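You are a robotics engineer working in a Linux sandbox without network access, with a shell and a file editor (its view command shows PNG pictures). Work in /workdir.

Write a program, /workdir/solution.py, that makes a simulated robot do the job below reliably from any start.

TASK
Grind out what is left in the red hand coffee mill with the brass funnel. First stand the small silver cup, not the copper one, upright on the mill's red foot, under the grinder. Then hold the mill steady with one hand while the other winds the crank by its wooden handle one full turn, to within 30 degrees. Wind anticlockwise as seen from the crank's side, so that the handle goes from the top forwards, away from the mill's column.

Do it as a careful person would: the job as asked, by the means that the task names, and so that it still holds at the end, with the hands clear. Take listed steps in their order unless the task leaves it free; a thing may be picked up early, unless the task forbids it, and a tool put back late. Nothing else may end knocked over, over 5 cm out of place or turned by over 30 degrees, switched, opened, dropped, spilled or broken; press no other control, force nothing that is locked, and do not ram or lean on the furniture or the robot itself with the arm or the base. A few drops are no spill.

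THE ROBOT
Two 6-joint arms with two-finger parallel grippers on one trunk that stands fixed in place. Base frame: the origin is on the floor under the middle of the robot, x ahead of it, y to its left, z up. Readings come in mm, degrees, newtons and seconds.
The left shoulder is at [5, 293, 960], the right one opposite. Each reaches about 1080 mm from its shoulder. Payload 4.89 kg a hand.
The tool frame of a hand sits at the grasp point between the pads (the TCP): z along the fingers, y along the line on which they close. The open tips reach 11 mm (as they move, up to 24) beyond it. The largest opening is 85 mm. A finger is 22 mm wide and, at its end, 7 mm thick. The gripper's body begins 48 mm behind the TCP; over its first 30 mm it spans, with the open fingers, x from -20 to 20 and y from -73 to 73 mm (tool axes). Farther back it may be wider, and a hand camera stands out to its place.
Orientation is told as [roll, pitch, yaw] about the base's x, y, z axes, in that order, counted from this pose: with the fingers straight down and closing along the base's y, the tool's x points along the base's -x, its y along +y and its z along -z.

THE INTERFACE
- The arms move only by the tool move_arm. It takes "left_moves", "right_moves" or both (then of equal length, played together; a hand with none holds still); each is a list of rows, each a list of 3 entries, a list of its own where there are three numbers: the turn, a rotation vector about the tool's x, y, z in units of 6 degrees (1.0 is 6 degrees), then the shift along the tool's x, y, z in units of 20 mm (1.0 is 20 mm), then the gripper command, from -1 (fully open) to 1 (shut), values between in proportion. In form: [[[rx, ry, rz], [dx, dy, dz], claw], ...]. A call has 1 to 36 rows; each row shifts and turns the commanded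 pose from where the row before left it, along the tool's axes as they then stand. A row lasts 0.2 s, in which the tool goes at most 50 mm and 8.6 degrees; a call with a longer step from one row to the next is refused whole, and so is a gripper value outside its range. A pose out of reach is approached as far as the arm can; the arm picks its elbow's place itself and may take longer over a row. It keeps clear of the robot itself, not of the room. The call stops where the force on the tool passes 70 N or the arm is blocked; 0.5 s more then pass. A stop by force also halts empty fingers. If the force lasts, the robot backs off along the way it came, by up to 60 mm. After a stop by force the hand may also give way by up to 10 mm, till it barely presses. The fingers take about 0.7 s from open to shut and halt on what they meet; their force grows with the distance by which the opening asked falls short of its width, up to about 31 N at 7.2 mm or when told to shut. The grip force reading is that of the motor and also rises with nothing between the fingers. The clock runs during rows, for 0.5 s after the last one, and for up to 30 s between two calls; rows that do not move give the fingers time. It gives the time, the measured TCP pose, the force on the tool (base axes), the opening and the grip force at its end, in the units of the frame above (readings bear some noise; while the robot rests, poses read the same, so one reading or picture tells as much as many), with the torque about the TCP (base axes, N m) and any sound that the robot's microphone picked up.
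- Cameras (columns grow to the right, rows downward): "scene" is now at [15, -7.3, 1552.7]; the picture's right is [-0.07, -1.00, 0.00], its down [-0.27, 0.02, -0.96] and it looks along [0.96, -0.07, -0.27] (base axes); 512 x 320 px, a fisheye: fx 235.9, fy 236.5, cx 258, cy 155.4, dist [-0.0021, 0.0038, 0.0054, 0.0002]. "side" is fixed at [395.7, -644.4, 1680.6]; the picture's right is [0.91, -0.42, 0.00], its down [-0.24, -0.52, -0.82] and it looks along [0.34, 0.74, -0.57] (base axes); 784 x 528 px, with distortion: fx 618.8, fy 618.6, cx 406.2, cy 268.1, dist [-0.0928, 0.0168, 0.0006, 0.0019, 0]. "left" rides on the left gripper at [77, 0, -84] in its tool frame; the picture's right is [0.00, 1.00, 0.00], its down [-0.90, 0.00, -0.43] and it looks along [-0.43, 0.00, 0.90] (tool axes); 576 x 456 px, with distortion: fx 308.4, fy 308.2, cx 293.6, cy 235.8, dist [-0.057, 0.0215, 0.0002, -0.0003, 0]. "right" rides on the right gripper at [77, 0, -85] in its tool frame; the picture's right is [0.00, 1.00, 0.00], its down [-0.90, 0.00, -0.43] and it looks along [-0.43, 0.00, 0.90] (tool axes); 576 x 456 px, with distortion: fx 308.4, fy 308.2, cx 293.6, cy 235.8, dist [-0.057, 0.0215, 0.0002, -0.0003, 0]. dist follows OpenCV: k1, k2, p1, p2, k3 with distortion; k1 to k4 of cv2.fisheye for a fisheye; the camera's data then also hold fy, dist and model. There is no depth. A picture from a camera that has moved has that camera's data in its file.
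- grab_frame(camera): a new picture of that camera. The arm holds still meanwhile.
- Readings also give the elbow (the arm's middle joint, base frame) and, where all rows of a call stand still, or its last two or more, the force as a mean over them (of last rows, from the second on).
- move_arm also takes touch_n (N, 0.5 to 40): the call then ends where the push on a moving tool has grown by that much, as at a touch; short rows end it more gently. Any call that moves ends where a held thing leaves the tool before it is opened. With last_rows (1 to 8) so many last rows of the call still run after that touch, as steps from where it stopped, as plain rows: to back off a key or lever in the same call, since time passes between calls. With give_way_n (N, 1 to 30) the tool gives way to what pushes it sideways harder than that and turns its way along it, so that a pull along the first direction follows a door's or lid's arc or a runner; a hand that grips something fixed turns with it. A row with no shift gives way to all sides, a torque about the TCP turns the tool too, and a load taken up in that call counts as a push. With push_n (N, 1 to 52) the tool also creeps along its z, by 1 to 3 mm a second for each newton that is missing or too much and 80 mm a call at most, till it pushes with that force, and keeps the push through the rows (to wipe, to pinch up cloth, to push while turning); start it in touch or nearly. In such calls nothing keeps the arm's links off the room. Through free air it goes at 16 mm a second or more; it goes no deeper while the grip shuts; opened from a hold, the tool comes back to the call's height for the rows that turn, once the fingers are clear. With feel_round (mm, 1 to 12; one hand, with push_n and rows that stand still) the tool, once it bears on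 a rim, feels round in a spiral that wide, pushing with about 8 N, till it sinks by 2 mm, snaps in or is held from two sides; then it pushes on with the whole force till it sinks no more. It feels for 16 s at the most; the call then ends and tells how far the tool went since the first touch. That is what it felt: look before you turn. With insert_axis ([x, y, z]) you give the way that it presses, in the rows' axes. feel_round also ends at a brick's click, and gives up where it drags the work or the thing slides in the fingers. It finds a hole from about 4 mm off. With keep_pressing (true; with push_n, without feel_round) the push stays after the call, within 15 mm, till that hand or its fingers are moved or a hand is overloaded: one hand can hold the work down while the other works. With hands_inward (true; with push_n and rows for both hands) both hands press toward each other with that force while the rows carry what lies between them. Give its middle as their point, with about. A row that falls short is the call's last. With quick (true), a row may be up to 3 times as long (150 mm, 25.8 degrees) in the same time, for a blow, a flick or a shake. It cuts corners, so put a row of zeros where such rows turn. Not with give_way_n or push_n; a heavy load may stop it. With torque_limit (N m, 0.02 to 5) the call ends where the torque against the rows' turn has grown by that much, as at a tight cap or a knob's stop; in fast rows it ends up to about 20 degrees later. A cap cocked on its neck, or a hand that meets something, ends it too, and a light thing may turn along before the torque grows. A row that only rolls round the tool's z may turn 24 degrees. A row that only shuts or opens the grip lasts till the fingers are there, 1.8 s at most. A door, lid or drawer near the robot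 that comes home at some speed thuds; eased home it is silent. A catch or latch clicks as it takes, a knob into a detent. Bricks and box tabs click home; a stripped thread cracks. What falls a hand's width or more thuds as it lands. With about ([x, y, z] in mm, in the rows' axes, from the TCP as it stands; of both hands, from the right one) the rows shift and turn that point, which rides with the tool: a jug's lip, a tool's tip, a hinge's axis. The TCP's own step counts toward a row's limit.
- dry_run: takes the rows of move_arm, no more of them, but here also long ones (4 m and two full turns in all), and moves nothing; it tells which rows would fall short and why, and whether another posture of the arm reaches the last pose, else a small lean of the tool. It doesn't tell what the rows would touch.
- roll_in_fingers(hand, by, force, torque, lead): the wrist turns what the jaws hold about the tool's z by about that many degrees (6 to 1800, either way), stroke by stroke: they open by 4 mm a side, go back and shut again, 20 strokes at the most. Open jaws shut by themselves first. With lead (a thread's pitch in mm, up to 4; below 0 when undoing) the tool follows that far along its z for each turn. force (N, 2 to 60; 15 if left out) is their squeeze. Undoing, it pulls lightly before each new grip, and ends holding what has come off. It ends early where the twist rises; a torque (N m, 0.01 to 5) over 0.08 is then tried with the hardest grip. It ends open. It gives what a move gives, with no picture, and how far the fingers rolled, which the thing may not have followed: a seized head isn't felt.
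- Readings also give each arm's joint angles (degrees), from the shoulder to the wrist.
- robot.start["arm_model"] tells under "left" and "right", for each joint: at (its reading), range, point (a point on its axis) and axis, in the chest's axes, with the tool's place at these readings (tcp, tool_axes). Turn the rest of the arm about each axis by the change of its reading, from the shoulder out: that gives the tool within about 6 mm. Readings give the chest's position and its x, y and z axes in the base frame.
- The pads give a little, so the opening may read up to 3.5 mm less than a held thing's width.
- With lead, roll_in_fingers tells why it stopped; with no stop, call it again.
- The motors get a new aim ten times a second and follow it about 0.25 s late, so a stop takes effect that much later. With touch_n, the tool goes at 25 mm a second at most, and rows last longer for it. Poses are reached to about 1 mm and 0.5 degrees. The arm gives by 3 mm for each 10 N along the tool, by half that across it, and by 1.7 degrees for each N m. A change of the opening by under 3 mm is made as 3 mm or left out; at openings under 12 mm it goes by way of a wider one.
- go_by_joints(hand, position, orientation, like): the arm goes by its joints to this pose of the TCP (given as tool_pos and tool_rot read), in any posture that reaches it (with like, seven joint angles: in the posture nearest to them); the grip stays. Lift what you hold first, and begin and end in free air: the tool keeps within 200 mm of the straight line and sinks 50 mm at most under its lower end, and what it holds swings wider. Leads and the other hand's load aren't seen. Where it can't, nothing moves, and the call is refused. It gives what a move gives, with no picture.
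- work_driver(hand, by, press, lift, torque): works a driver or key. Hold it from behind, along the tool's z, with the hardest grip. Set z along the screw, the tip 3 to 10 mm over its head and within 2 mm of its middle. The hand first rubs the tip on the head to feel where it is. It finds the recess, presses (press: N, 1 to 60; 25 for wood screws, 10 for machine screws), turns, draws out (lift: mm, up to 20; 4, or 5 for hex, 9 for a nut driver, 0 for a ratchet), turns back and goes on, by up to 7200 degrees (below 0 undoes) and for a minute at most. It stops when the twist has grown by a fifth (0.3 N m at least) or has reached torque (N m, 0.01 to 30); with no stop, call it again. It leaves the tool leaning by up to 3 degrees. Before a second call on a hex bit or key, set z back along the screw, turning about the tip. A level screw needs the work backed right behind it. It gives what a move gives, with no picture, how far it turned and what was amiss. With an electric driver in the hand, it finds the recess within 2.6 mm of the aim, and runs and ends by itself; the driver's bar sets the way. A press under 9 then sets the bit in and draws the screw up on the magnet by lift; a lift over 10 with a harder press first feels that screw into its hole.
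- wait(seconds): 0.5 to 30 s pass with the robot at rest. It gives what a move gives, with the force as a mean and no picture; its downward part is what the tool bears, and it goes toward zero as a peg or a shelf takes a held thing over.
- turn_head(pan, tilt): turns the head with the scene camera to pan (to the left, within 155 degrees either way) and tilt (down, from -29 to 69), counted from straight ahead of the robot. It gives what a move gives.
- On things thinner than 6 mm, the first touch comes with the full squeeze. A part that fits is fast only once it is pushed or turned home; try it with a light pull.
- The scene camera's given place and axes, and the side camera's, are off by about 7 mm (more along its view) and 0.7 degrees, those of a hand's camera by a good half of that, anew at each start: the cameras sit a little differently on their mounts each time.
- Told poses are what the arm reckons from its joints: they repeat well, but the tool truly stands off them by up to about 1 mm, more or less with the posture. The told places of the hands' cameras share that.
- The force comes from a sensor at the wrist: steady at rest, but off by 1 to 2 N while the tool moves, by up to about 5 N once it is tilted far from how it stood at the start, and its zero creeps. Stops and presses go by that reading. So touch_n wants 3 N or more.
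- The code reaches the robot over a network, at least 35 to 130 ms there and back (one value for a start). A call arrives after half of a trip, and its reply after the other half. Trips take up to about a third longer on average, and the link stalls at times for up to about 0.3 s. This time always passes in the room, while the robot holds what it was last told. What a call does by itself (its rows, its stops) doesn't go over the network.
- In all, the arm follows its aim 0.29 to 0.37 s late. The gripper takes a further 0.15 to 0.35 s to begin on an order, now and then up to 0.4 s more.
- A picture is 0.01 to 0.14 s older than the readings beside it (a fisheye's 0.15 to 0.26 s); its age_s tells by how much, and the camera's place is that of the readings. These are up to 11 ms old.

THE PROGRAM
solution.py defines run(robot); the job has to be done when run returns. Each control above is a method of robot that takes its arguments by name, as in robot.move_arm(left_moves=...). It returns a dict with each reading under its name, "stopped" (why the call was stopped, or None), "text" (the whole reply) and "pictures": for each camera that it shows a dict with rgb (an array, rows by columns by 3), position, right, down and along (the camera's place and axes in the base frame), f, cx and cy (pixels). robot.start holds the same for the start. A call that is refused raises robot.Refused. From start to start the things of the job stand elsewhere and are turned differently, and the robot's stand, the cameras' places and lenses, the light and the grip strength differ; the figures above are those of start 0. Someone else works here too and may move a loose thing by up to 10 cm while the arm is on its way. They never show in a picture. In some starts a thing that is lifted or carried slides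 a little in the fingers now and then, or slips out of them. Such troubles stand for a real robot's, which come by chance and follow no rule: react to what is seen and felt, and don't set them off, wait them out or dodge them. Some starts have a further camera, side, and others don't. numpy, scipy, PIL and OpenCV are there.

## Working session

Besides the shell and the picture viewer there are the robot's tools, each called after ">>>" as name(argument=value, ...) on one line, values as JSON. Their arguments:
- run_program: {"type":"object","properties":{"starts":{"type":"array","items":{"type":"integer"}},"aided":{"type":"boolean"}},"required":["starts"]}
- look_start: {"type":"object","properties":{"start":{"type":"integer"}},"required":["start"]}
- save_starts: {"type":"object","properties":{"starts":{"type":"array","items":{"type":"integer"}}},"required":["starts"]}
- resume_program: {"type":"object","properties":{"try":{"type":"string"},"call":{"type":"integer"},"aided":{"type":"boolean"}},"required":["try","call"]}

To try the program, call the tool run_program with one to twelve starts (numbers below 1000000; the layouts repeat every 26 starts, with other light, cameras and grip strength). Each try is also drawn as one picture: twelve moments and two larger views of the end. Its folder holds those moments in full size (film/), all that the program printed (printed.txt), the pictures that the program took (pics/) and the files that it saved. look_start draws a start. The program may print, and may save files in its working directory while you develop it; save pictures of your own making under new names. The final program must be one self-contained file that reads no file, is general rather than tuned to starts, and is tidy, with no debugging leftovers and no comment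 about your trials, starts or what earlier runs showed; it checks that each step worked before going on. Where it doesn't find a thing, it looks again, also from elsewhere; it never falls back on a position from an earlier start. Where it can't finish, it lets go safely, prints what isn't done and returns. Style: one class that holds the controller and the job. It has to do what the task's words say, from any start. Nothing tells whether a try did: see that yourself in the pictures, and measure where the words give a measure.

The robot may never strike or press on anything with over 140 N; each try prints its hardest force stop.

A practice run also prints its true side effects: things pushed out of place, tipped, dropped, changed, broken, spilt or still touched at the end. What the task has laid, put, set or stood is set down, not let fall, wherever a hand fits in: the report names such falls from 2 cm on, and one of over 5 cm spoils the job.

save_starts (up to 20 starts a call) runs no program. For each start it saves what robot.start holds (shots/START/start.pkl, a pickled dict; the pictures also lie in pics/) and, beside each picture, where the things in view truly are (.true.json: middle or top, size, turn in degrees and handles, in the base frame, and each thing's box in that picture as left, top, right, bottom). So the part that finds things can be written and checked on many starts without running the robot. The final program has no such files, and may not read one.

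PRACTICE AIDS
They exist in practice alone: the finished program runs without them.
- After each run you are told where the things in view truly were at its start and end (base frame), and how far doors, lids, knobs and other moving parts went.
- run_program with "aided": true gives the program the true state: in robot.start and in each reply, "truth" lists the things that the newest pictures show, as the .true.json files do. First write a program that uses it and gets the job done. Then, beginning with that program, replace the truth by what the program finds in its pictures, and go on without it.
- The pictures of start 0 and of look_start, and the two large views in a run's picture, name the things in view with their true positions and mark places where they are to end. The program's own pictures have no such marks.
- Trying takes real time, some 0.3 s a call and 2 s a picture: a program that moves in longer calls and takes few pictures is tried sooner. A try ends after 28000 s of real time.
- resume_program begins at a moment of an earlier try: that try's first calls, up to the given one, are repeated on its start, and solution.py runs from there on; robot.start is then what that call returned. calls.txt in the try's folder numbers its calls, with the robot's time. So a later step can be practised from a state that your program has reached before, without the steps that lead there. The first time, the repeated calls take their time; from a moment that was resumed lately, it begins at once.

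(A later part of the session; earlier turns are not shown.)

```bash
cd /workdir && cat src/2_plan.py src/3_control.py
```

```text
def between(start, end, count):
    return start + np.linspace(0, 1, count)[:, None] * (end - start)


def shortest_way(nodes, costs, slack, weights, wanted):
    """The cheapest chain of nodes from the first to the second that keeps slack(states) as wanted, or None.

    Near an end that has less slack itself, less is enough.
    """
    ends, checked = np.minimum(slack(nodes[:2]), wanted), set()
    for _ in range(300):
        reach, before = csgraph.dijkstra(costs, indices=1, return_predecessors=True)
        if np.isinf(reach[0]):
            break
        way = [0]
        while way[-1] != 1:
            way.append(before[way[-1]])
        for a, b in zip(way, way[1:]):
            if (a, b) in checked:
                continue
            states = between(nodes[a], nodes[b], int(costs[a, b] / 12))
            from_ends = length((states[:, None] - nodes[:2]) * weights)
            if (slack(states) < np.minimum(wanted, (ends - 2 + 0.1 * from_ends).min(1))).any():
                costs[a, b] = costs[b, a] = np.inf
                break
            checked.add((a, b))
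        else:
            return nodes[way]
    return None


def route(start, goal, slack, weights, spread):
    """The corners of a short way between two states, with as much slack as can be had; or None.

    The weights turn a state's change into mm; the way round is sought within about spread mm.
    """
    random = np.random.default_rng(0)
    for wanted, count in ((25, 150), (8, 250), (0, 400)):
        scatter = random.normal(size=(count, len(start))) * random.uniform(0.1, 1, (count, 1)) * spread / weights
        nodes = between(start, goal, count) + scatter
        nodes = np.vstack([start, goal, nodes[slack(nodes) > wanted]])
        way = shortest_way(nodes, length((nodes[:, None] - nodes) * weights) + 60, slack, weights, wanted)
        if way is not None:
            return way
    return None


def lengthwise(poses, distance):
    """Poses (x, y, yaw) of the mill, shifted along its y."""
    return poses + distance * heading(poses[..., 2] + 90)


def drag_route(ends, pivot, slack):
    """The mill's poses on a way along which it follows a hand as a cart does: it runs and pivots, but hardly skids."""
    ends = lengthwise(ends, pivot)
    xs, ys, yaws = (np.arange(low - spare, high + spare + 1, step)
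                    for low, high, spare, step in zip(ends.min(0), ends.max(0), (105, 105, 45), (35, 35, 15)))
    spots, yaws = [*ends[:, :2], *itertools.product(xs, ys)], [*yaws, *ends[:, 2]]
    nodes = np.array([(*spot, yaw) for spot in spots for yaw in yaws])
    nodes = np.vstack([ends, nodes[slack(lengthwise(nodes, -pivot)) > 0]])
    steps = nodes[:, None] - nodes
    spans, skids = length(steps * DRAG_WEIGHTS), abs((steps * heading(nodes[:, 2])).sum(-1))
    skids = np.maximum(skids, skids.T)
    costs = np.where(skids < 0.3 * spans, spans + skids + 60, np.inf)
    way = shortest_way(nodes, costs, lambda states: slack(lengthwise(states, -pivot)), DRAG_WEIGHTS, 0)
    if way is None:
        return None
    return lengthwise(np.vstack([between(start, end, 9)[1:] for start, end in zip(way, way[1:])]), -pivot)


def drag_grips():
    """Grips so low that the mill slides without tipping: (place, axes, opening before, width, y of its pivot)."""
    found = []
    for pitch, roll in itertools.product((12.0, 22.0), (0, 180)):
        found += [((0, COLUMN_Y + 3, 95), pointing(-90, pitch + 12, roll), OPEN, 60, -65),
                  ((17, COLUMN_Y, 100), pointing(180, pitch, roll), 54, 36, -65),
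                  ((-17, COLUMN_Y, 100), pointing(0, pitch, roll), 54, 36, -65),
                  ((0, -24, 142), pointing(90, pitch, roll), OPEN, 70, 140)]
    return [(np.array(place, float), *rest) for place, *rest in found]


def holds():
    """Ways to hold the mill, as (place, axes, opening before, width when held, cost) in its frame."""
    found = []
    for pitch in np.arange(15.0, 81, 10):
        for height in (110, 140, 168):
            found.append(((0, COLUMN_Y + 3, height), pointing(-90, pitch), OPEN, 60, 0))
        found.append(((-8, COLUMN_Y, 120), pointing(0, pitch), 56, 36, 0))
    for round_rim, pitch, side in itertools.product(np.arange(0.0, 360, 15), (45, 55, 65, 78, 90), (1, -1)):
        axes = pointing(round_rim + 90 * side, pitch)
        found.append((FUNNEL_WALL * heading(round_rim) + (FUNNEL_TOP - 10) * UP - 9 * axes[:, 2], axes, 34, 6, 8))
    return [(np.array(place, float), axes @ turn("z", roll), *rest) for place, axes, *rest in found for roll in (0, 180)]


def handle_grip(wound, roll, tilt):
    """The tool's pose on the handle, in the mill's frame: rolled about the handle and tilted away from its line."""
    axes = turn("x", roll) @ pointing(180.0, tilt)
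    middle = (turn("x", wound) @ [HANDLE_GRIP, 0, THROW]) + AXLE * UP
    return middle - 6 * axes[..., 2], axes


class Trouble(Exception):
    """A step did not work."""


class MillJob:
    """The robot's controller and the job that it does."""

    def __init__(self, robot):
        self.robot = robot
        self.now = robot.start
        self.aim = {hand: self.pose(hand) for hand in HANDS}
        self.opening = dict.fromkeys(HANDS, OPEN)
        self.way_out = dict.fromkeys(HANDS)
        self.mounts = {camera: np.zeros(6) for camera in (*HANDS, "scene")}
        self.stone = {}
        self.corner = self.counter_axes = self.clutter = None
        self.mill = self.home = self.cup = None
        self.crank, self.leeway, self.spread = 0.0, 6.0, 1.0
        self.mishaps = []

    # ---- Readings and moves

    def pose(self, hand):
        axes = Rotation.from_euler("xyz", self.now[hand + "_tool_rot"], degrees=True).as_matrix() @ TOOL_DOWN
        return np.array(self.now[hand + "_tool_pos"], float), axes

    def joints(self, hand):
        return inverse(hand, *self.pose(hand))

    def width(self, hand):
        return float(np.clip(self.now[hand + "_width"], 0, OPEN))

    def force(self, hand):
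        return np.array(self.now[hand + "_contact_force"], float)

    def move(self, hand, poses, step=20.0, swing=6.0, loaded=False, **options):
        """Take a hand through poses, by at most step mm and swing degrees a row; False if it was stopped."""
        rows, claw = [], 1 - 2 * self.opening[hand] / OPEN
        place, axes = self.aim[hand]
        for goal, goal_axes in poses:
            spin = Rotation.from_matrix(axes.T @ goal_axes).as_rotvec(degrees=True)
            count = int(max(length(goal - place) / step, length(spin) / swing)) + 1
            for _ in range(count):
                rows.append([(spin / count / 6).tolist(), (axes.T @ (goal - place) / count / 20).tolist(), claw])
                axes = axes @ Rotation.from_rotvec(spin / count, degrees=True).as_matrix()
            place = goal
        for first in range(0, len(rows), 36):
            self.now = self.robot.move_arm(**{hand + "_moves": rows[first:first + 36]}, **options)
            if self.now["stopped"]:
                break
        self.aim[hand] = (place, axes) if loaded and not self.now["stopped"] else self.pose(hand)
        return not self.now["stopped"]

    def grip(self, hand, opening):
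        """Drive the fingers to an opening; returns the width at which they come to rest."""
        if opening != self.opening[hand] or abs(self.width(hand) - opening) > 4:
            self.opening[hand] = opening
            self.now = self.robot.move_arm(**{hand + "_moves": [[[0, 0, 0], [0, 0, 0], 1 - 2 * opening / OPEN]]})
        return self.width(hand)

    def travel(self, hand, goal):
        """Take an empty hand to the given joint angles, round whatever is in its way."""
        for _ in range(3):
            way = route(self.joints(hand), goal, lambda joints: self.slack(hand, joints), JOINT_REACH, 350)
            if way is None:
                break
            if all(self.sweep(hand, start, end) for start, end in zip(way, way[1:])):
                return
        raise Trouble(f"the {hand} arm found no free way")

    def sweep(self, hand, start, end):
        """Move an arm straight by its joints, slowly where there is little room."""
        joints = between(start, end, 60)
        arm = forward(hand, joints)
        pace = 15 + 25 * ramp(ndimage.minimum_filter1d(self.slack(hand, joints), 9), 10, 80)
        rows = np.maximum(length(np.diff(arm["place"], axis=0)) / pace[1:], np.degrees(length(end - start)) / 59 / 8)
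        passed = np.concatenate([[0], np.cumsum(rows + 1e-6)])
        shares = np.interp(np.linspace(0, passed[-1], int(passed[-1]) + 2), passed, np.linspace(0, 1, 60))
        arm = forward(hand, start + shares[1:, None] * (end - start))
        return self.move(hand, zip(arm["place"], arm["axes"]), step=45, swing=8.4)

    def park(self, *hands):
        for hand in hands:
            if abs(self.joints(hand) - PARKED).max() > 0.03:
                self.travel(hand, PARKED)

    def reach(self, hand, places, axes, touch):
        """Feel the way through some places with open fingers, and note it for going back."""
        self.way_out[hand] = self.opening[hand], []
        for place in places:
            start = self.pose(hand)[0]
            arrived = self.move(hand, [(place, axes)], step=10, touch_n=touch)
            self.way_out[hand][1].insert(0, start - self.pose(hand)[0])
            if not arrived:
                raise Trouble(f"the {hand} hand met something on its way")

    def release(self, hand):
        """Open a hand and draw it back from what it held, step by step as it came."""
        if self.way_out[hand] is not None:
            opening, steps = self.way_out[hand]
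            self.way_out[hand] = None
            self.grip(hand, opening)
            place, axes = self.aim[hand]
            self.move(hand, [(place + offset, axes) for offset in np.cumsum(steps, 0)], step=10)

    # ---- Room to move

    def on_counter(self, points):
        """Points as depth behind the worktop's edge, distance to the left of the mill and height."""
        return (points - self.corner) @ self.counter_axes

    def in_mill(self, points, mill=None):
        mill = self.mill if mill is None else mill
        offset, cos, sin = points - mill * [1, 1, 0], np.cos(np.radians(mill[..., 2])), np.sin(np.radians(mill[..., 2]))
        x, y, z = np.moveaxis(offset, -1, 0)
        return np.stack([x * cos + y * sin, y * cos - x * sin, z - WORKTOP], -1)

    def room_distance(self, points):
        """Distance of points from the furniture, the things on the worktop and the robot's mast."""
        from_mast = length(points[..., :2])
        if self.corner is None:
            return np.minimum.reduce([from_mast - 110, 640 - from_mast, points[..., 2] - 1000])
        local = self.on_counter(points)
        depth, aside, height = np.moveaxis(local, -1, 0)
        if self.clutter is None:
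            things = outside(20 - depth, height - TALLEST)
        else:
            cells = np.moveaxis((local - MAP_FROM) / CELL, -1, 0)
            things = ndimage.map_coordinates(self.clutter, cells, order=1, mode="nearest")
            things = things + np.maximum(MAP_FROM[0] - depth, 0)
        known = np.maximum(750 - abs(aside - 100), 780 - from_mast)
        cupboard = outside(CUPBOARD_BEHIND - depth, CUPBOARD_ABOVE - height)
        return np.minimum.reduce([from_mast - 110, things, known, cupboard])

    def slack(self, hand, joints, width=None, other=None, crank="now", mill=None, touch=False, handle=True, cup=True):
        """By how much an arm clears everything, beyond the margins that it should keep, in each posture.

        other is the other arm's (joints, width), or False to leave it out; with touch the pads may meet the mill.
        """
        centres, radii = arm_balls(hand, joints, self.width(hand) if width is None else width)
        moving, sizes = centres[..., :-4, :], radii[:-4]
        on_hand = np.arange(len(sizes)) < 40
        gaps = [self.room_distance(moving) - sizes - np.where(on_hand, 6, 15),
                (moving[..., 2] - WORKTOP - sizes - np.where(on_hand, 5, 15))[..., :-6]]
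        if self.mill is not None:
            margins = np.where(on_hand, 3.0, 15.0)
            margins[:14] = -40 if touch else 0
            angle = self.crank if isinstance(crank, str) else crank
            gaps.append(mill_distance(self.in_mill(moving, mill), angle, handle) - sizes - margins)
        if cup and self.cup is not None:
            offset = moving - self.cup
            gaps.append(outside(length(offset[..., :2]) - CUP_RADIUS, offset[..., 2] - CUP_HEIGHT) - sizes - 4)
        gaps = [gap.min(-1) for gap in gaps]
        gaps.append(ball_gap(centres[..., :36, :], radii[:36], centres[..., 47:, :], radii[47:]) - 15)
        gaps.append(np.minimum(joints - JOINT_LOW, JOINT_HIGH - joints).min(-1) * 600)
        if other is not False:
            other = other or (self.joints(OTHER[hand]), self.width(OTHER[hand]))
            gaps.append(ball_gap(centres, radii, *arm_balls(OTHER[hand], *other)) - 22)
        return np.minimum.reduce(gaps)

    # ---- Looking

    def look(self, camera):
        """A new picture, with the camera's mounting error taken out and the robot's own arms masked."""
        view = dict(self.robot.grab_frame(camera=camera)["pictures"][camera], camera=camera)
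        view["told"] = np.array(view["position"], float), np.array([view[k] for k in ("right", "down", "along")], float)
        view = remounted(view, self.mounts[camera])
        centres, radii = map(np.concatenate, zip(*(arm_balls(h, self.joints(h), self.width(h)) for h in HANDS)))
        ahead = (centres - view["position"]) @ view["along"] > radii
        balls = centres[ahead, None] + (radii[ahead, None, None] + 3) * SPHERE
        view["seen"] = 1 - silhouette(view, balls)
        return view
```

```bash
cd /workdir && cat src/4_see.py src/5_plans.py
```

```text
    def counter_plane(self, cell):
        depth, aside = np.meshgrid(*(np.arange(a, b, cell) for a, b in zip(MAP_FROM[:2], MAP_TO[:2])), indexing="ij")
        return self.corner + np.stack([depth, aside, 0 * depth], -1) @ self.counter_axes.T

    def camera_posture(self, hand, lens, target, roll):
        """Joint angles that put a hand's camera at a place, with a target in the clear part of its picture."""
        sight = target - lens
        axes = pointing(bearing(sight), np.degrees(np.arctan2(-sight[..., 2], length(sight[..., :2]))), roll)
        axes = axes @ turn("y", 12.0)
        return inverse(hand, lens - axes @ LENS_PLACE, axes)

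    def find_counter(self, view):
        """Set up the worktop's frame at its edge before the mill, from a head picture; returns the mill's rough place."""
        spot = spot_mill(view)
        edge = spot is not None and spot_edge(view, spot)
        if not edge:
            return None
        inward, distance = edge
        self.counter_axes = turn("z", inward)
        self.corner = spot + (distance - spot @ heading(inward)) * heading(inward)
        return spot

    def look_round(self):
        """Turn the head until it finds the mill on the worktop; returns its rough place."""
        for pan in (None, 0, -50, 50, -95):
            if pan is not None:
                self.park(*HANDS)
                self.now = self.robot.turn_head(pan=pan, tilt=35)
            spot = self.find_counter(self.look("scene"))
            if spot is not None:
                self.now = self.robot.turn_head(pan=float(bearing(spot)), tilt=35)
                return spot
        raise Trouble("the mill is not in sight")

    def survey(self):
        """Pictures of the worktop round the mill from many places before its edge."""
        views, stations = [], {hand: [] for hand in HANDS}
        for wanted, aside, aim, roll, high in SURVEY:
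            lenses = [(-back, aside * share, 480 + 50 * high)
                      for share in (self.spread, 1, 0.8) for back in np.arange(160 - 90 * high, 260, 30)]
            target = self.corner + self.counter_axes @ (aim[0], aim[1] * self.spread, 0)
            options = [(hand, self.camera_posture(hand, self.corner + self.counter_axes @ lens, target, roll))
                       for hand in (wanted, OTHER[wanted]) for lens in lenses]
            for hand, joints in options:
                if self.slack(hand, joints, other=(PARKED, OPEN)) > 10:
                    stations[hand].append(joints)
                    break
        self.park(*HANDS)
        views.append(self.look("scene"))
        for hand in HANDS:
            for joints in stations[hand]:
                self.travel(hand, joints)
                views.append(self.look(hand))
            self.park(hand)
        return views

    def calibrate(self, views):
        """Measure the cameras' mounting errors and the worktop's hue; returns the corrected views."""
        for reach in (16, 5):
            errors = mounting_errors(views, self.counter_plane(2.0)[50:], reach)
            if errors is None:
                raise Trouble("the worktop's pattern could not be matched between pictures")
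            self.mounts.update(errors)
            views = [remounted(view, self.mounts[view["camera"]]) for view in views]
        self.find_counter(views[0])
        spots = self.counter_plane(20.0)[7:25]
        shown = [(view["camera"], sample(hues(view), project(view, spots))[sample(view["seen"], project(view, spots)) > 0.9])
                 for view in views]
        for camera in self.mounts:
            self.stone[camera] = np.median(np.vstack([hue for name, hue in shown if name == camera or camera not in errors]), 0)
        self.settle_edge(views[1:])
        return views

    def settle_edge(self, views):
        """Move the worktop's frame to its edge, just before the line at which the stone's pattern begins."""
        bare = np.any(bare_worktop(views, self.counter_plane(2.0)[:130], self.stone), 0)
        columns = np.flatnonzero(bare.any(0))
        if len(columns) > 150:
            slope, depth = stats.siegelslopes(MAP_FROM[0] + 2 * bare.argmax(0)[columns], MAP_FROM[1] + 2 * columns)
            self.corner = self.corner + (depth - 10) * self.counter_axes[:, 0]
            self.counter_axes = self.counter_axes @ turn("z", -np.degrees(slope))

    def map_clutter(self, views, bares):
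        """Map what else stands on the worktop: the space that no sight of bare stone or of the mill's red crosses.

        A thing with a small footprint is taken to be neither tall nor to overhang it by much.
        """
        ground, heights = self.counter_plane(CELL), np.arange(0, MAP_TO[2], CELL)
        flat, spots = self.on_counter(ground)[..., :2], ground[:, :, None] + heights[:, None] * UP
        offset = spots - self.cup
        mills = [self.mill] if self.home is None else [self.mill, self.home]
        free = np.any([mill_distance(self.in_mill(spots, mill), self.crank) < 30 for mill in mills], 0)
        free |= outside(length(offset[..., :2]) - CUP_RADIUS, offset[..., 2] - CUP_HEIGHT) < 25
        free[flat[..., 0] < 30] = free[..., heights > TALLEST] = True
        for view, bare in zip(views, bares):
            lens, bare = self.on_counter(view["position"]), bare.astype(np.float32)
            for level, height in enumerate(heights[heights < lens[2] - 40]):
                hits = lens[:2] + (flat - lens[:2]) * lens[2] / (lens[2] - height)
                free[..., level] |= sample(bare, ((hits - MAP_FROM[:2]) / 2)[..., ::-1]) > 0.5
            red = (hues(view)[..., 0] > 0.6) * silhouette(view, mill_solids(self.mill, self.crank)[:4]) * view["seen"]
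            nearer = length((spots - view["position"])[..., :2]) < length((self.mill - view["position"])[:2])
            free[nearer] |= sample(red, project(view, spots[nearer])) > 0.9
        footprints = grow(~grow(free[..., 0], 1), 1)
        stoutness, possible = ndimage.distance_transform_edt(footprints), np.zeros_like(free)
        for radius in range(1, 7):
            possible |= grow(stoutness >= radius, radius + min(radius, 3))[..., None] & (heights < 8 * CELL * radius)
        labels, _ = ndimage.label(~free & possible)
        standing = np.isin(labels, labels[..., 0][footprints]) & (labels > 0)
        self.clutter = (ndimage.distance_transform_edt(~standing) * CELL - CELL / 2).astype(np.float32)

    def take_stock(self):
        """Survey the worktop: where the mill, its crank and the cup are, and what else stands about."""
        near = self.look_round() if self.mill is None else self.mill
        views = self.survey()
        if not self.stone:
            views = self.calibrate(views)
        mill, fit = fit_mill(views, search_mill(views, near, 120), self.crank)
        if fit < 0.45:
            raise Trouble("the mill's outline was not recognised")
        self.mill = mill
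        crank = find_crank(views, mill, self.stone, self.crank)
        self.note('seen', mill, fit, crank)
        if crank is not None and abs(crank - self.crank) > 8:
            self.crank = crank
        bares = bare_worktop(views[1:], self.counter_plane(2.0), self.stone)
        self.cup = self.find_cup(views, np.any(bares, 0))
        self.map_clutter(views[1:], bares)

    def find_cup(self, views, bare):
        """Where the silver cup stands: on the mill's foot, or on the worktop with bare stone round it."""
        ground = self.counter_plane(2.0)
        views = [without(view, mill_solids(self.mill, self.crank)[2:]) for view in views]
        from_mill = mill_distance(self.in_mill(ground), None)
        radius = length(np.stack(np.meshgrid(*[np.arange(-64, 65, 2.0)] * 2), -1))
        halo = (radius > 46) & (radius < 64)
        open_ground = bare | (self.on_counter(ground)[..., 0] < 40) | (from_mill < 10)
        alone = ramp(cv2.filter2D(open_ground.astype(np.float32), -1, halo / halo.sum()), 0.25, 0.6)
        on_foot = rim_scores(views, ground + (FOOT_TOP + RIM_HEIGHT) * UP, self.stone) * (from_mill < -5)
        on_worktop = rim_scores(views, ground + RIM_HEIGHT * UP, self.stone) * alone * (from_mill > -5)
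        self.note('on foot', on_foot.max(), 'on worktop', on_worktop.max())
        if on_foot.max() > 0.07 + 0.4 * max(on_worktop.max() - 0.25, 0):
            return best_point(ground, on_foot) + FOOT_TOP * UP
        if on_worktop.max() > 0.3:
            return best_point(ground, on_worktop)
        self.cup, self.spread = None, 2.4 - self.spread
        raise Trouble("the silver cup is not in sight")

    def look_for_cup(self, hand):
        """Make sure with a hand's camera that the cup stands where it should, and correct its place sideways."""
        self.grip(hand, OPEN)
        view, span = self.look(hand), np.arange(-170, 171, 2.0)
        plane = level_grid(span, span) * [1, 1, 0] + self.cup + RIM_HEIGHT * UP
        scores, off = rim_scores([view], plane, self.stone), length((plane - self.cup)[..., :2])
        self.note('cup', scores[off < 16].max(), scores[off < 115].max(), best_point(plane, scores * (off < 16)) - self.cup)
        if scores[off < 16].max() < max(0.2, 0.8 * scores[off < (70 if self.cup_on_foot() else 115)].max()):
            raise Trouble("the cup is not where it should be")
        across = heading(bearing(self.cup - view["position"]) + 90)
        self.cup = self.cup + (best_point(plane, scores * (off < 16)) - self.cup) @ across * across

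    def look_for_mill(self, hand):
        """Make sure with a hand's camera and the head's that the mill stands where it did."""
        pose, fit = fit_mill([halved(self.look(hand)), self.look("scene")], self.mill, self.crank, self.cup)
        self.note('mill', (pose - self.mill).round(1), round(fit, 2))
        if fit < 0.35 or length((pose - self.mill) * [1, 1, 2]) > 16:
            raise Trouble("the mill is not where it was")

    # ---- Planning

    def from_mill(self, place, axes, mill=None):
        """A tool pose given in the mill's frame, in the base frame."""
        mill = self.mill if mill is None else mill
        return placed(place, mill), turn("z", mill[..., 2]) @ axes

    def line_slack(self, hand, places, axes, width, **options):
        """The least slack on straight lines through places (the last axis but one), for any array of tool axes."""
        shares = np.array([0, 0.33, 0.67, 1])[:, None, None]
        points = places[..., None, :-1, :] + shares * np.diff(places, axis=-2)[..., None, :, :]
        joints = inverse(hand, points, axes[..., None, None, :, :])
        return self.slack(hand, joints, width, **options).min((-1, -2))

    def wariness(self, hand, axes):
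        """An extra cost for pointing a hand as it pointed when something went wrong."""
        return sum(12 * (axes[:, 2] @ along > 0.93) for name, along in self.mishaps if name == hand)

    def cup_grip(self, cup, azimuth, pitch):
        """The tool's pose when it holds a cup whose base is at a place."""
        return cup + 36 * UP - 3 * heading(azimuth), pointing(azimuth, pitch)

    def cup_way(self, cup, azimuth, pitch):
        """Where the tool looks at a cup, is low before it and grips it."""
        place, axes = self.cup_grip(cup, azimuth, pitch)
        ahead = heading(azimuth)
        return np.stack([place - 65 * ahead + 70 * UP, place - 45 * ahead, place], -2), axes

    def push_way(self, cup, azimuth, pitch):
        """Where the fingertips start and end to push the cup from a place on the foot to under the spout."""
        reach = 31.5 + 22 * np.cos(np.radians(pitch)) + 9 * np.sin(np.radians(pitch))
        behind, height = reach * heading(azimuth), (25 + 22 * np.sin(np.radians(pitch))) * UP
        ends = np.broadcast_arrays(cup - behind - 22 * heading(azimuth), self.spot() - behind)
        return np.stack(ends, -2) + height, pointing(azimuth, pitch)

    def spot(self):
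        """Where the cup is to stand."""
        return placed(FOOT_TOP * UP, self.mill)

    def carried(self, states):
        """Where the cup's base is at states (x, y, azimuth) of its way: just over the worktop or the mill's foot."""
        ground = states * [1, 1, 0] + WORKTOP * UP
        near_foot = 1 - ramp(mill_distance(self.in_mill(ground), 0.0), 50, 80)
        return ground + (CARRY + FOOT_TOP * near_foot[:, None]) * UP

    def carry_slack(self, hand, states, pitch):
        """The slack of the arm and of the cup in it, which is never to be off the worktop."""
        cups = self.carried(states)
        joints = inverse(hand, *self.cup_grip(cups, states[:, 2], pitch))
        wall = cups[:, None] + upright([(ring(CUP_RADIUS, 10), 25), (ring(CUP_RADIUS, 10), CUP_HEIGHT)])
        gaps = np.minimum(self.room_distance(wall), mill_distance(self.in_mill(wall), self.crank)).min(1) - 6
        inside = self.on_counter(cups)[:, 0] - 20
        return np.minimum.reduce([self.slack(hand, joints, 77, other=(PARKED, OPEN), cup=False), gaps, inside])

    def cup_plans(self):
        """Ways to bring the cup onto the foot, best first: hand, pitch, the two azimuths and where it is set down."""
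        azimuths, shared, plans = np.arange(-180.0, 180, 10), dict(other=(PARKED, OPEN), cup=False), []
        for hand, pitch in itertools.product(HANDS, (29.0, 36.0, 45.0, 55.0, 65.0)):
            picks = self.line_slack(hand, *self.cup_way(self.cup, azimuths, pitch), OPEN, **shared)
            tolls = [self.wariness(hand, pointing(azimuth, pitch)) for azimuth in azimuths]
            for short in (0.0, 36.0, 46.0, 56.0):
                stands = self.spot() - short * heading(azimuths)
                sets = np.minimum.reduce([
                    self.line_slack(hand, *self.cup_way(stands, azimuths, pitch), OPEN, **shared),
                    self.line_slack(hand, *self.push_way(stands, azimuths, pitch), PUSH_OPENING, **shared),
                    self.carry_slack(hand, np.column_stack([stands[:, :2], azimuths]), pitch)])
                for i, j in itertools.product(np.flatnonzero(picks > 0), np.flatnonzero(sets > 0)):
                    cost = (200 / (picks[i] + 6) + 200 / (sets[j] + 6) + abs(wrap(azimuths[i] - azimuths[j])) / 20
                            + abs(pitch - 45) / 5 + short / 5 + tolls[i] + tolls[j])
                    plans.append((cost, hand, pitch, azimuths[i], azimuths[j], stands[j]))
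        return [plan[1:] for plan in sorted(plans, key=lambda plan: plan[0])]

    def carry_route(self, hand, pitch, pick, put, stand):
        start, goal = np.array([*self.cup[:2], pick]), np.array([*stand[:2], pick + wrap(put - pick)])
        way = route(start, goal, lambda states: self.carry_slack(hand, states, pitch), np.array([1, 1, 3.0]), 110)
        if way is None:
            return None
        return np.vstack([between(a, b, int(length(b - a) / 5) + 2)[:-1] for a, b in zip(way, way[1:])] + [goal])

    def plan_cup(self):
        plans = self.cup_plans()
        for plan in plans[:3] + plans[3::max(1, len(plans) // 12)]:
            if self.carry_route(*plan) is not None:
                return plan
        return None

    def plan_push(self):
        """A hand and its way to push the cup from a place on the foot to under the spout; or None."""
        options = []
        for hand, pitch in itertools.product(HANDS, (29.0, 36.0, 45.0, 55.0, 65.0)):
            way, axes = self.push_way(self.cup, bearing(self.spot() - self.cup), pitch)
            slack = self.line_slack(hand, way, axes, PUSH_OPENING, other=(PARKED, OPEN), cup=False)
            if slack > -1:
                merit = min(slack, 8) - abs(pitch - 45) / 5 - length(self.pose(hand)[0] - way[0]) / 200
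                options.append((merit, hand, way, axes))
        return max(options, key=lambda option: option[0])[1:] if options else None

    def hold_options(self, hand, mill):
        """The holds that a hand can take on the mill and keep while the crank goes round, best first and all unlike."""
        options = []
        all_holds = holds()
        for opening, width in {hold[2:4] for hold in all_holds}:
            alike = [hold for hold in all_holds if hold[2:4] == (opening, width)]
            places, axes = self.from_mill(*(np.array([hold[i] for hold in alike]) for i in (0, 1)), mill)
            joints = inverse(hand, places, axes)
            way = np.stack([places - DRAW_BACK * axes[..., 2], places], -2)
            shared = dict(other=False, mill=mill, cup=False)
            slack = np.minimum(self.line_slack(hand, way, axes, opening, **shared),
                               self.slack(hand, joints, width, crank=None, touch=True, **shared))
            for i in np.flatnonzero(slack > 0):
                options.append((alike[i][4] + 100 / (slack[i] + 5) + self.wariness(hand, axes[i]), alike[i], joints[i]))
        chosen = []
        for option in sorted(options, key=lambda option: option[0]):
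            if all(length(option[2] - other[2]) > 0.5 for other in chosen):
                chosen.append(option)
        return chosen[:16]

    def winding_grid(self, hand, mill):
        """Every grip on the handle at every notch that the crank has still to pass: joints and slack of the arm."""
        wound = np.linspace(self.crank, 360, max(int(np.ceil((360 - self.crank) / NOTCH)), 1) + 1)
        states = np.stack(np.meshgrid(wound, np.arange(0, 360, NOTCH), np.arange(-90, 91, NOTCH), indexing="ij"), -1)
        states[..., 1] += states[..., 0] - self.crank
        places, axes = self.from_mill(*handle_grip(*np.moveaxis(states, -1, 0)), mill)
        joints = inverse(hand, places, axes)
        able = ((joints > JOINT_LOW) & (joints < JOINT_HIGH)).all(-1)
        slack = np.full((3, *able.shape), -1.0)
        shared = dict(other=False, crank=states[able][:, 0], mill=mill, cup=False)
        slack[0][able] = self.slack(hand, joints[able], HANDLE_WIDTH, handle=False, **shared)
        slack[1][able] = self.slack(hand, joints[able], REGRIP, handle=False, **shared)
        drawn_back = inverse(hand, places[able] - DRAW_BACK * axes[able][..., 2], axes[able])
        slack[2][able] = self.slack(hand, drawn_back, REGRIP, **shared)
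        return states, joints, slack

    def plan_winding(self, hand, grid, holder):
        """The cheapest strokes and regrips that wind the crank past the other arm: their cost and the steps.

        Each step is (kind, state), of kind 0 with the handle gripped, 1 with the fingers open round it, 2 clear of it.
        """
        states, joints, slack = grid
        useful = slack[0] > 0
        gaps = np.full(useful.shape, -1.0)
        gaps[useful] = ball_gap(*arm_balls(hand, joints[useful], REGRIP), *arm_balls(OTHER[hand], *holder)) - 22
        slack = np.minimum(slack, gaps)
        tolls = np.where(slack > 0, 8 / (np.maximum(slack, 0) + 4), np.inf)
        nodes = np.arange(slack.size).reshape(slack.shape)
        hubs = slack.size + np.indices(useful.shape)[0]
        friction = 0.4 * np.sin(np.radians(states[..., 1] - states[..., 0])) ** 2 + abs(states[..., 2]) / 90
        links = [(nodes[0], nodes[1], 2 + tolls[0] + tolls[1]), (nodes[1], nodes[0], 2 + tolls[0] + tolls[1]),
                 (nodes[1], hubs, 8 + tolls[1] + tolls[2]), (hubs, nodes[1], 8 + tolls[1] + tolls[2])]
        for kind, axis, shift in ((0, 0, 1), (1, 1, 1), (1, 1, -1), (1, 2, 1), (1, 2, -1)):
            after = [np.roll(array, -shift, axis) for array in (nodes[kind], tolls[kind], joints, states)]
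            cost = tolls[kind] + after[1] + (0.3 if kind else friction)
            cost[(abs(after[2] - joints).max(-1) > 0.7) | (after[3][..., 0] < states[..., 0])] = np.inf
            links.append((nodes[kind], after[0], cost))
        start, end, cost = (np.concatenate([link[i].ravel() for link in links]) for i in range(3))
        usable, count = np.isfinite(cost), slack.size + len(states)
        graph = sparse.csr_matrix((cost[usable], (start[usable], end[usable])), (count, count))
        costs, before = csgraph.dijkstra(graph, indices=slack.size, return_predecessors=True)
        steps, node = [], count - 1
        while node >= 0:
            kind, index = divmod(node, useful.size)
            steps.insert(0, (kind, states.reshape(-1, 3)[index]) if kind < 2 else (2, None))
            node = before[node]
        return costs[-1], steps

    def plan_grinding(self, mill):
        """The best pair of a hold and a winding, as (cost, holding hand, hold, steps), or None."""
        best = None
        for holder in HANDS:
            options = self.hold_options(holder, mill)
            grid = options and self.winding_grid(OTHER[holder], mill)
            for cost, hold, joints in options:
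                if best is None or cost + 40 < best[0]:
                    effort, steps = self.plan_winding(OTHER[holder], grid, (joints, hold[3]))
                    if cost + effort < (np.inf if best is None else best[0]):
                        best = cost + effort, holder, hold, steps
        return best

    def footing(self, mills):
        """How far behind the worktop's edge the mill's weight stands."""
        return self.on_counter(lengthwise(mills, MASS_Y))[..., 0]

    def mill_slack(self, mills):
        """By how much the mill clears the things round it in each of some poses."""
        bounds = placed(np.vstack([MILL_BOUNDS, cranked(HANDLE[::5], self.crank)]), mills[:, None])
        return self.room_distance(bounds).min(1) - 14

    def drag_slack(self, hand, grip, least_footing, mills):
        joints = inverse(hand, *self.from_mill(*grip[:2], mills))
        arm = self.slack(hand, joints, grip[3], other=(PARKED, OPEN), mill=mills[:, None], touch=True, cup=False)
        return np.minimum.reduce([arm, self.mill_slack(mills), self.footing(mills) - least_footing])

    def plan_drag(self, goal):
        """The cost, hand, grip and the mill's poses of a way to drag it to a goal; or None."""
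        ends = np.array([self.mill, [*goal[:2], self.mill[2] + wrap(goal[2] - self.mill[2])]])
        least_footing = min(60, *self.footing(ends)) - 3
        plans = []
        for hand, grip in itertools.product(HANDS, drag_grips()):
            place, axes, opening, _, pivot = grip
            way, shared = np.array([place - DRAW_BACK * axes[:, 2], place]), dict(other=(PARKED, OPEN), cup=False)
            if any(self.line_slack(hand, *self.from_mill(way, axes, end), opening, mill=end, **shared) < 0 for end in ends):
                continue
            mills = drag_route(ends, pivot, functools.partial(self.drag_slack, hand, grip, least_footing))
            if mills is not None:
                cost = length(np.diff([self.mill, *mills], axis=0) * DRAG_WEIGHTS).sum() / 5
                plans.append((cost + self.wariness(hand, self.from_mill(place, axes)[1]), hand, grip, mills))
        return min(plans, key=lambda plan: plan[0], default=None)

    def rough_room(self, winder, mills):
        """For many poses of the mill, the room that the winding hand has at worst, if the other one reaches a hold."""
        def reached(hand, places, axes, poses):
            joints = inverse(hand, *self.from_mill(places, axes, poses))
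            return joints, ((joints > JOINT_LOW) & (joints < JOINT_HIGH)).all(-1)

        places, axes = (np.array([hold[i] for hold in holds()[::3]]) for i in (0, 1))
        room = np.where(reached(OTHER[winder], places, axes, mills[:, None])[1].sum(1) > 3, 40.0, -1.0)
        rolls, tilts = np.meshgrid(np.arange(0, 360, 30.0), [-60, -30, -15, 0, 15, 30, 60])
        for wound in (0, 270, 180, 90):
            poses = mills[room > 0]
            joints, able = reached(winder, *handle_grip(wound, rolls.ravel(), tilts.ravel()), poses[:, None])
            slack = np.full(able.shape, -1.0)
            slack[able] = self.slack(winder, joints[able], REGRIP, other=False, crank=wound, handle=False, cup=False,
                                     mill=poses[np.nonzero(able)[0], None])
            room[room > 0] = np.minimum(room[room > 0], np.sort(slack, 1)[:, -4:].mean(1))
        return room

    def plan_workplace(self, footings, notch):
        """A drag to a place nearby where the hands can grind, with one of some footings; or None."""
        spots = np.stack(np.meshgrid(footings, np.arange(-150, 451, 25.0), 0), -1).reshape(-1, 3)
        spots = (self.corner + spots @ self.counter_axes.T) * [1, 1, 0]
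        mills = (spots[:, None] + (self.mill[2] + np.arange(-72, 73, notch))[:, None] * UP).reshape(-1, 3)
        mills = lengthwise(mills, -MASS_Y)
        mills = mills[self.mill_slack(mills) > 0]
        room = np.maximum(*(self.rough_room(winder, mills) for winder in HANDS))
        mills, room = mills[room > 0], room[room > 0]
        shifts = mills - self.mill
        tolls = (length(shifts * DRAG_WEIGHTS) + abs(shifts @ heading(self.mill[2]))) / 8 + 2500 / self.footing(mills)
        goals = []
        for i in np.argsort(tolls + 800 / (room + 3))[:30]:
            grinding = self.plan_grinding(mills[i])
            if grinding is not None:
                goals.append((grinding[0] + tolls[i], i))
        for c, i in sorted(goals):
            drag = self.plan_drag(mills[i])
            self.note(self.on_counter(mills[i])[:2].round(), wrap(mills[i][2] - self.mill[2]).round(), round(c - tolls[i]), round(tolls[i]), drag and round(drag[0]))
            if drag is not None:
                return drag
        return None
```

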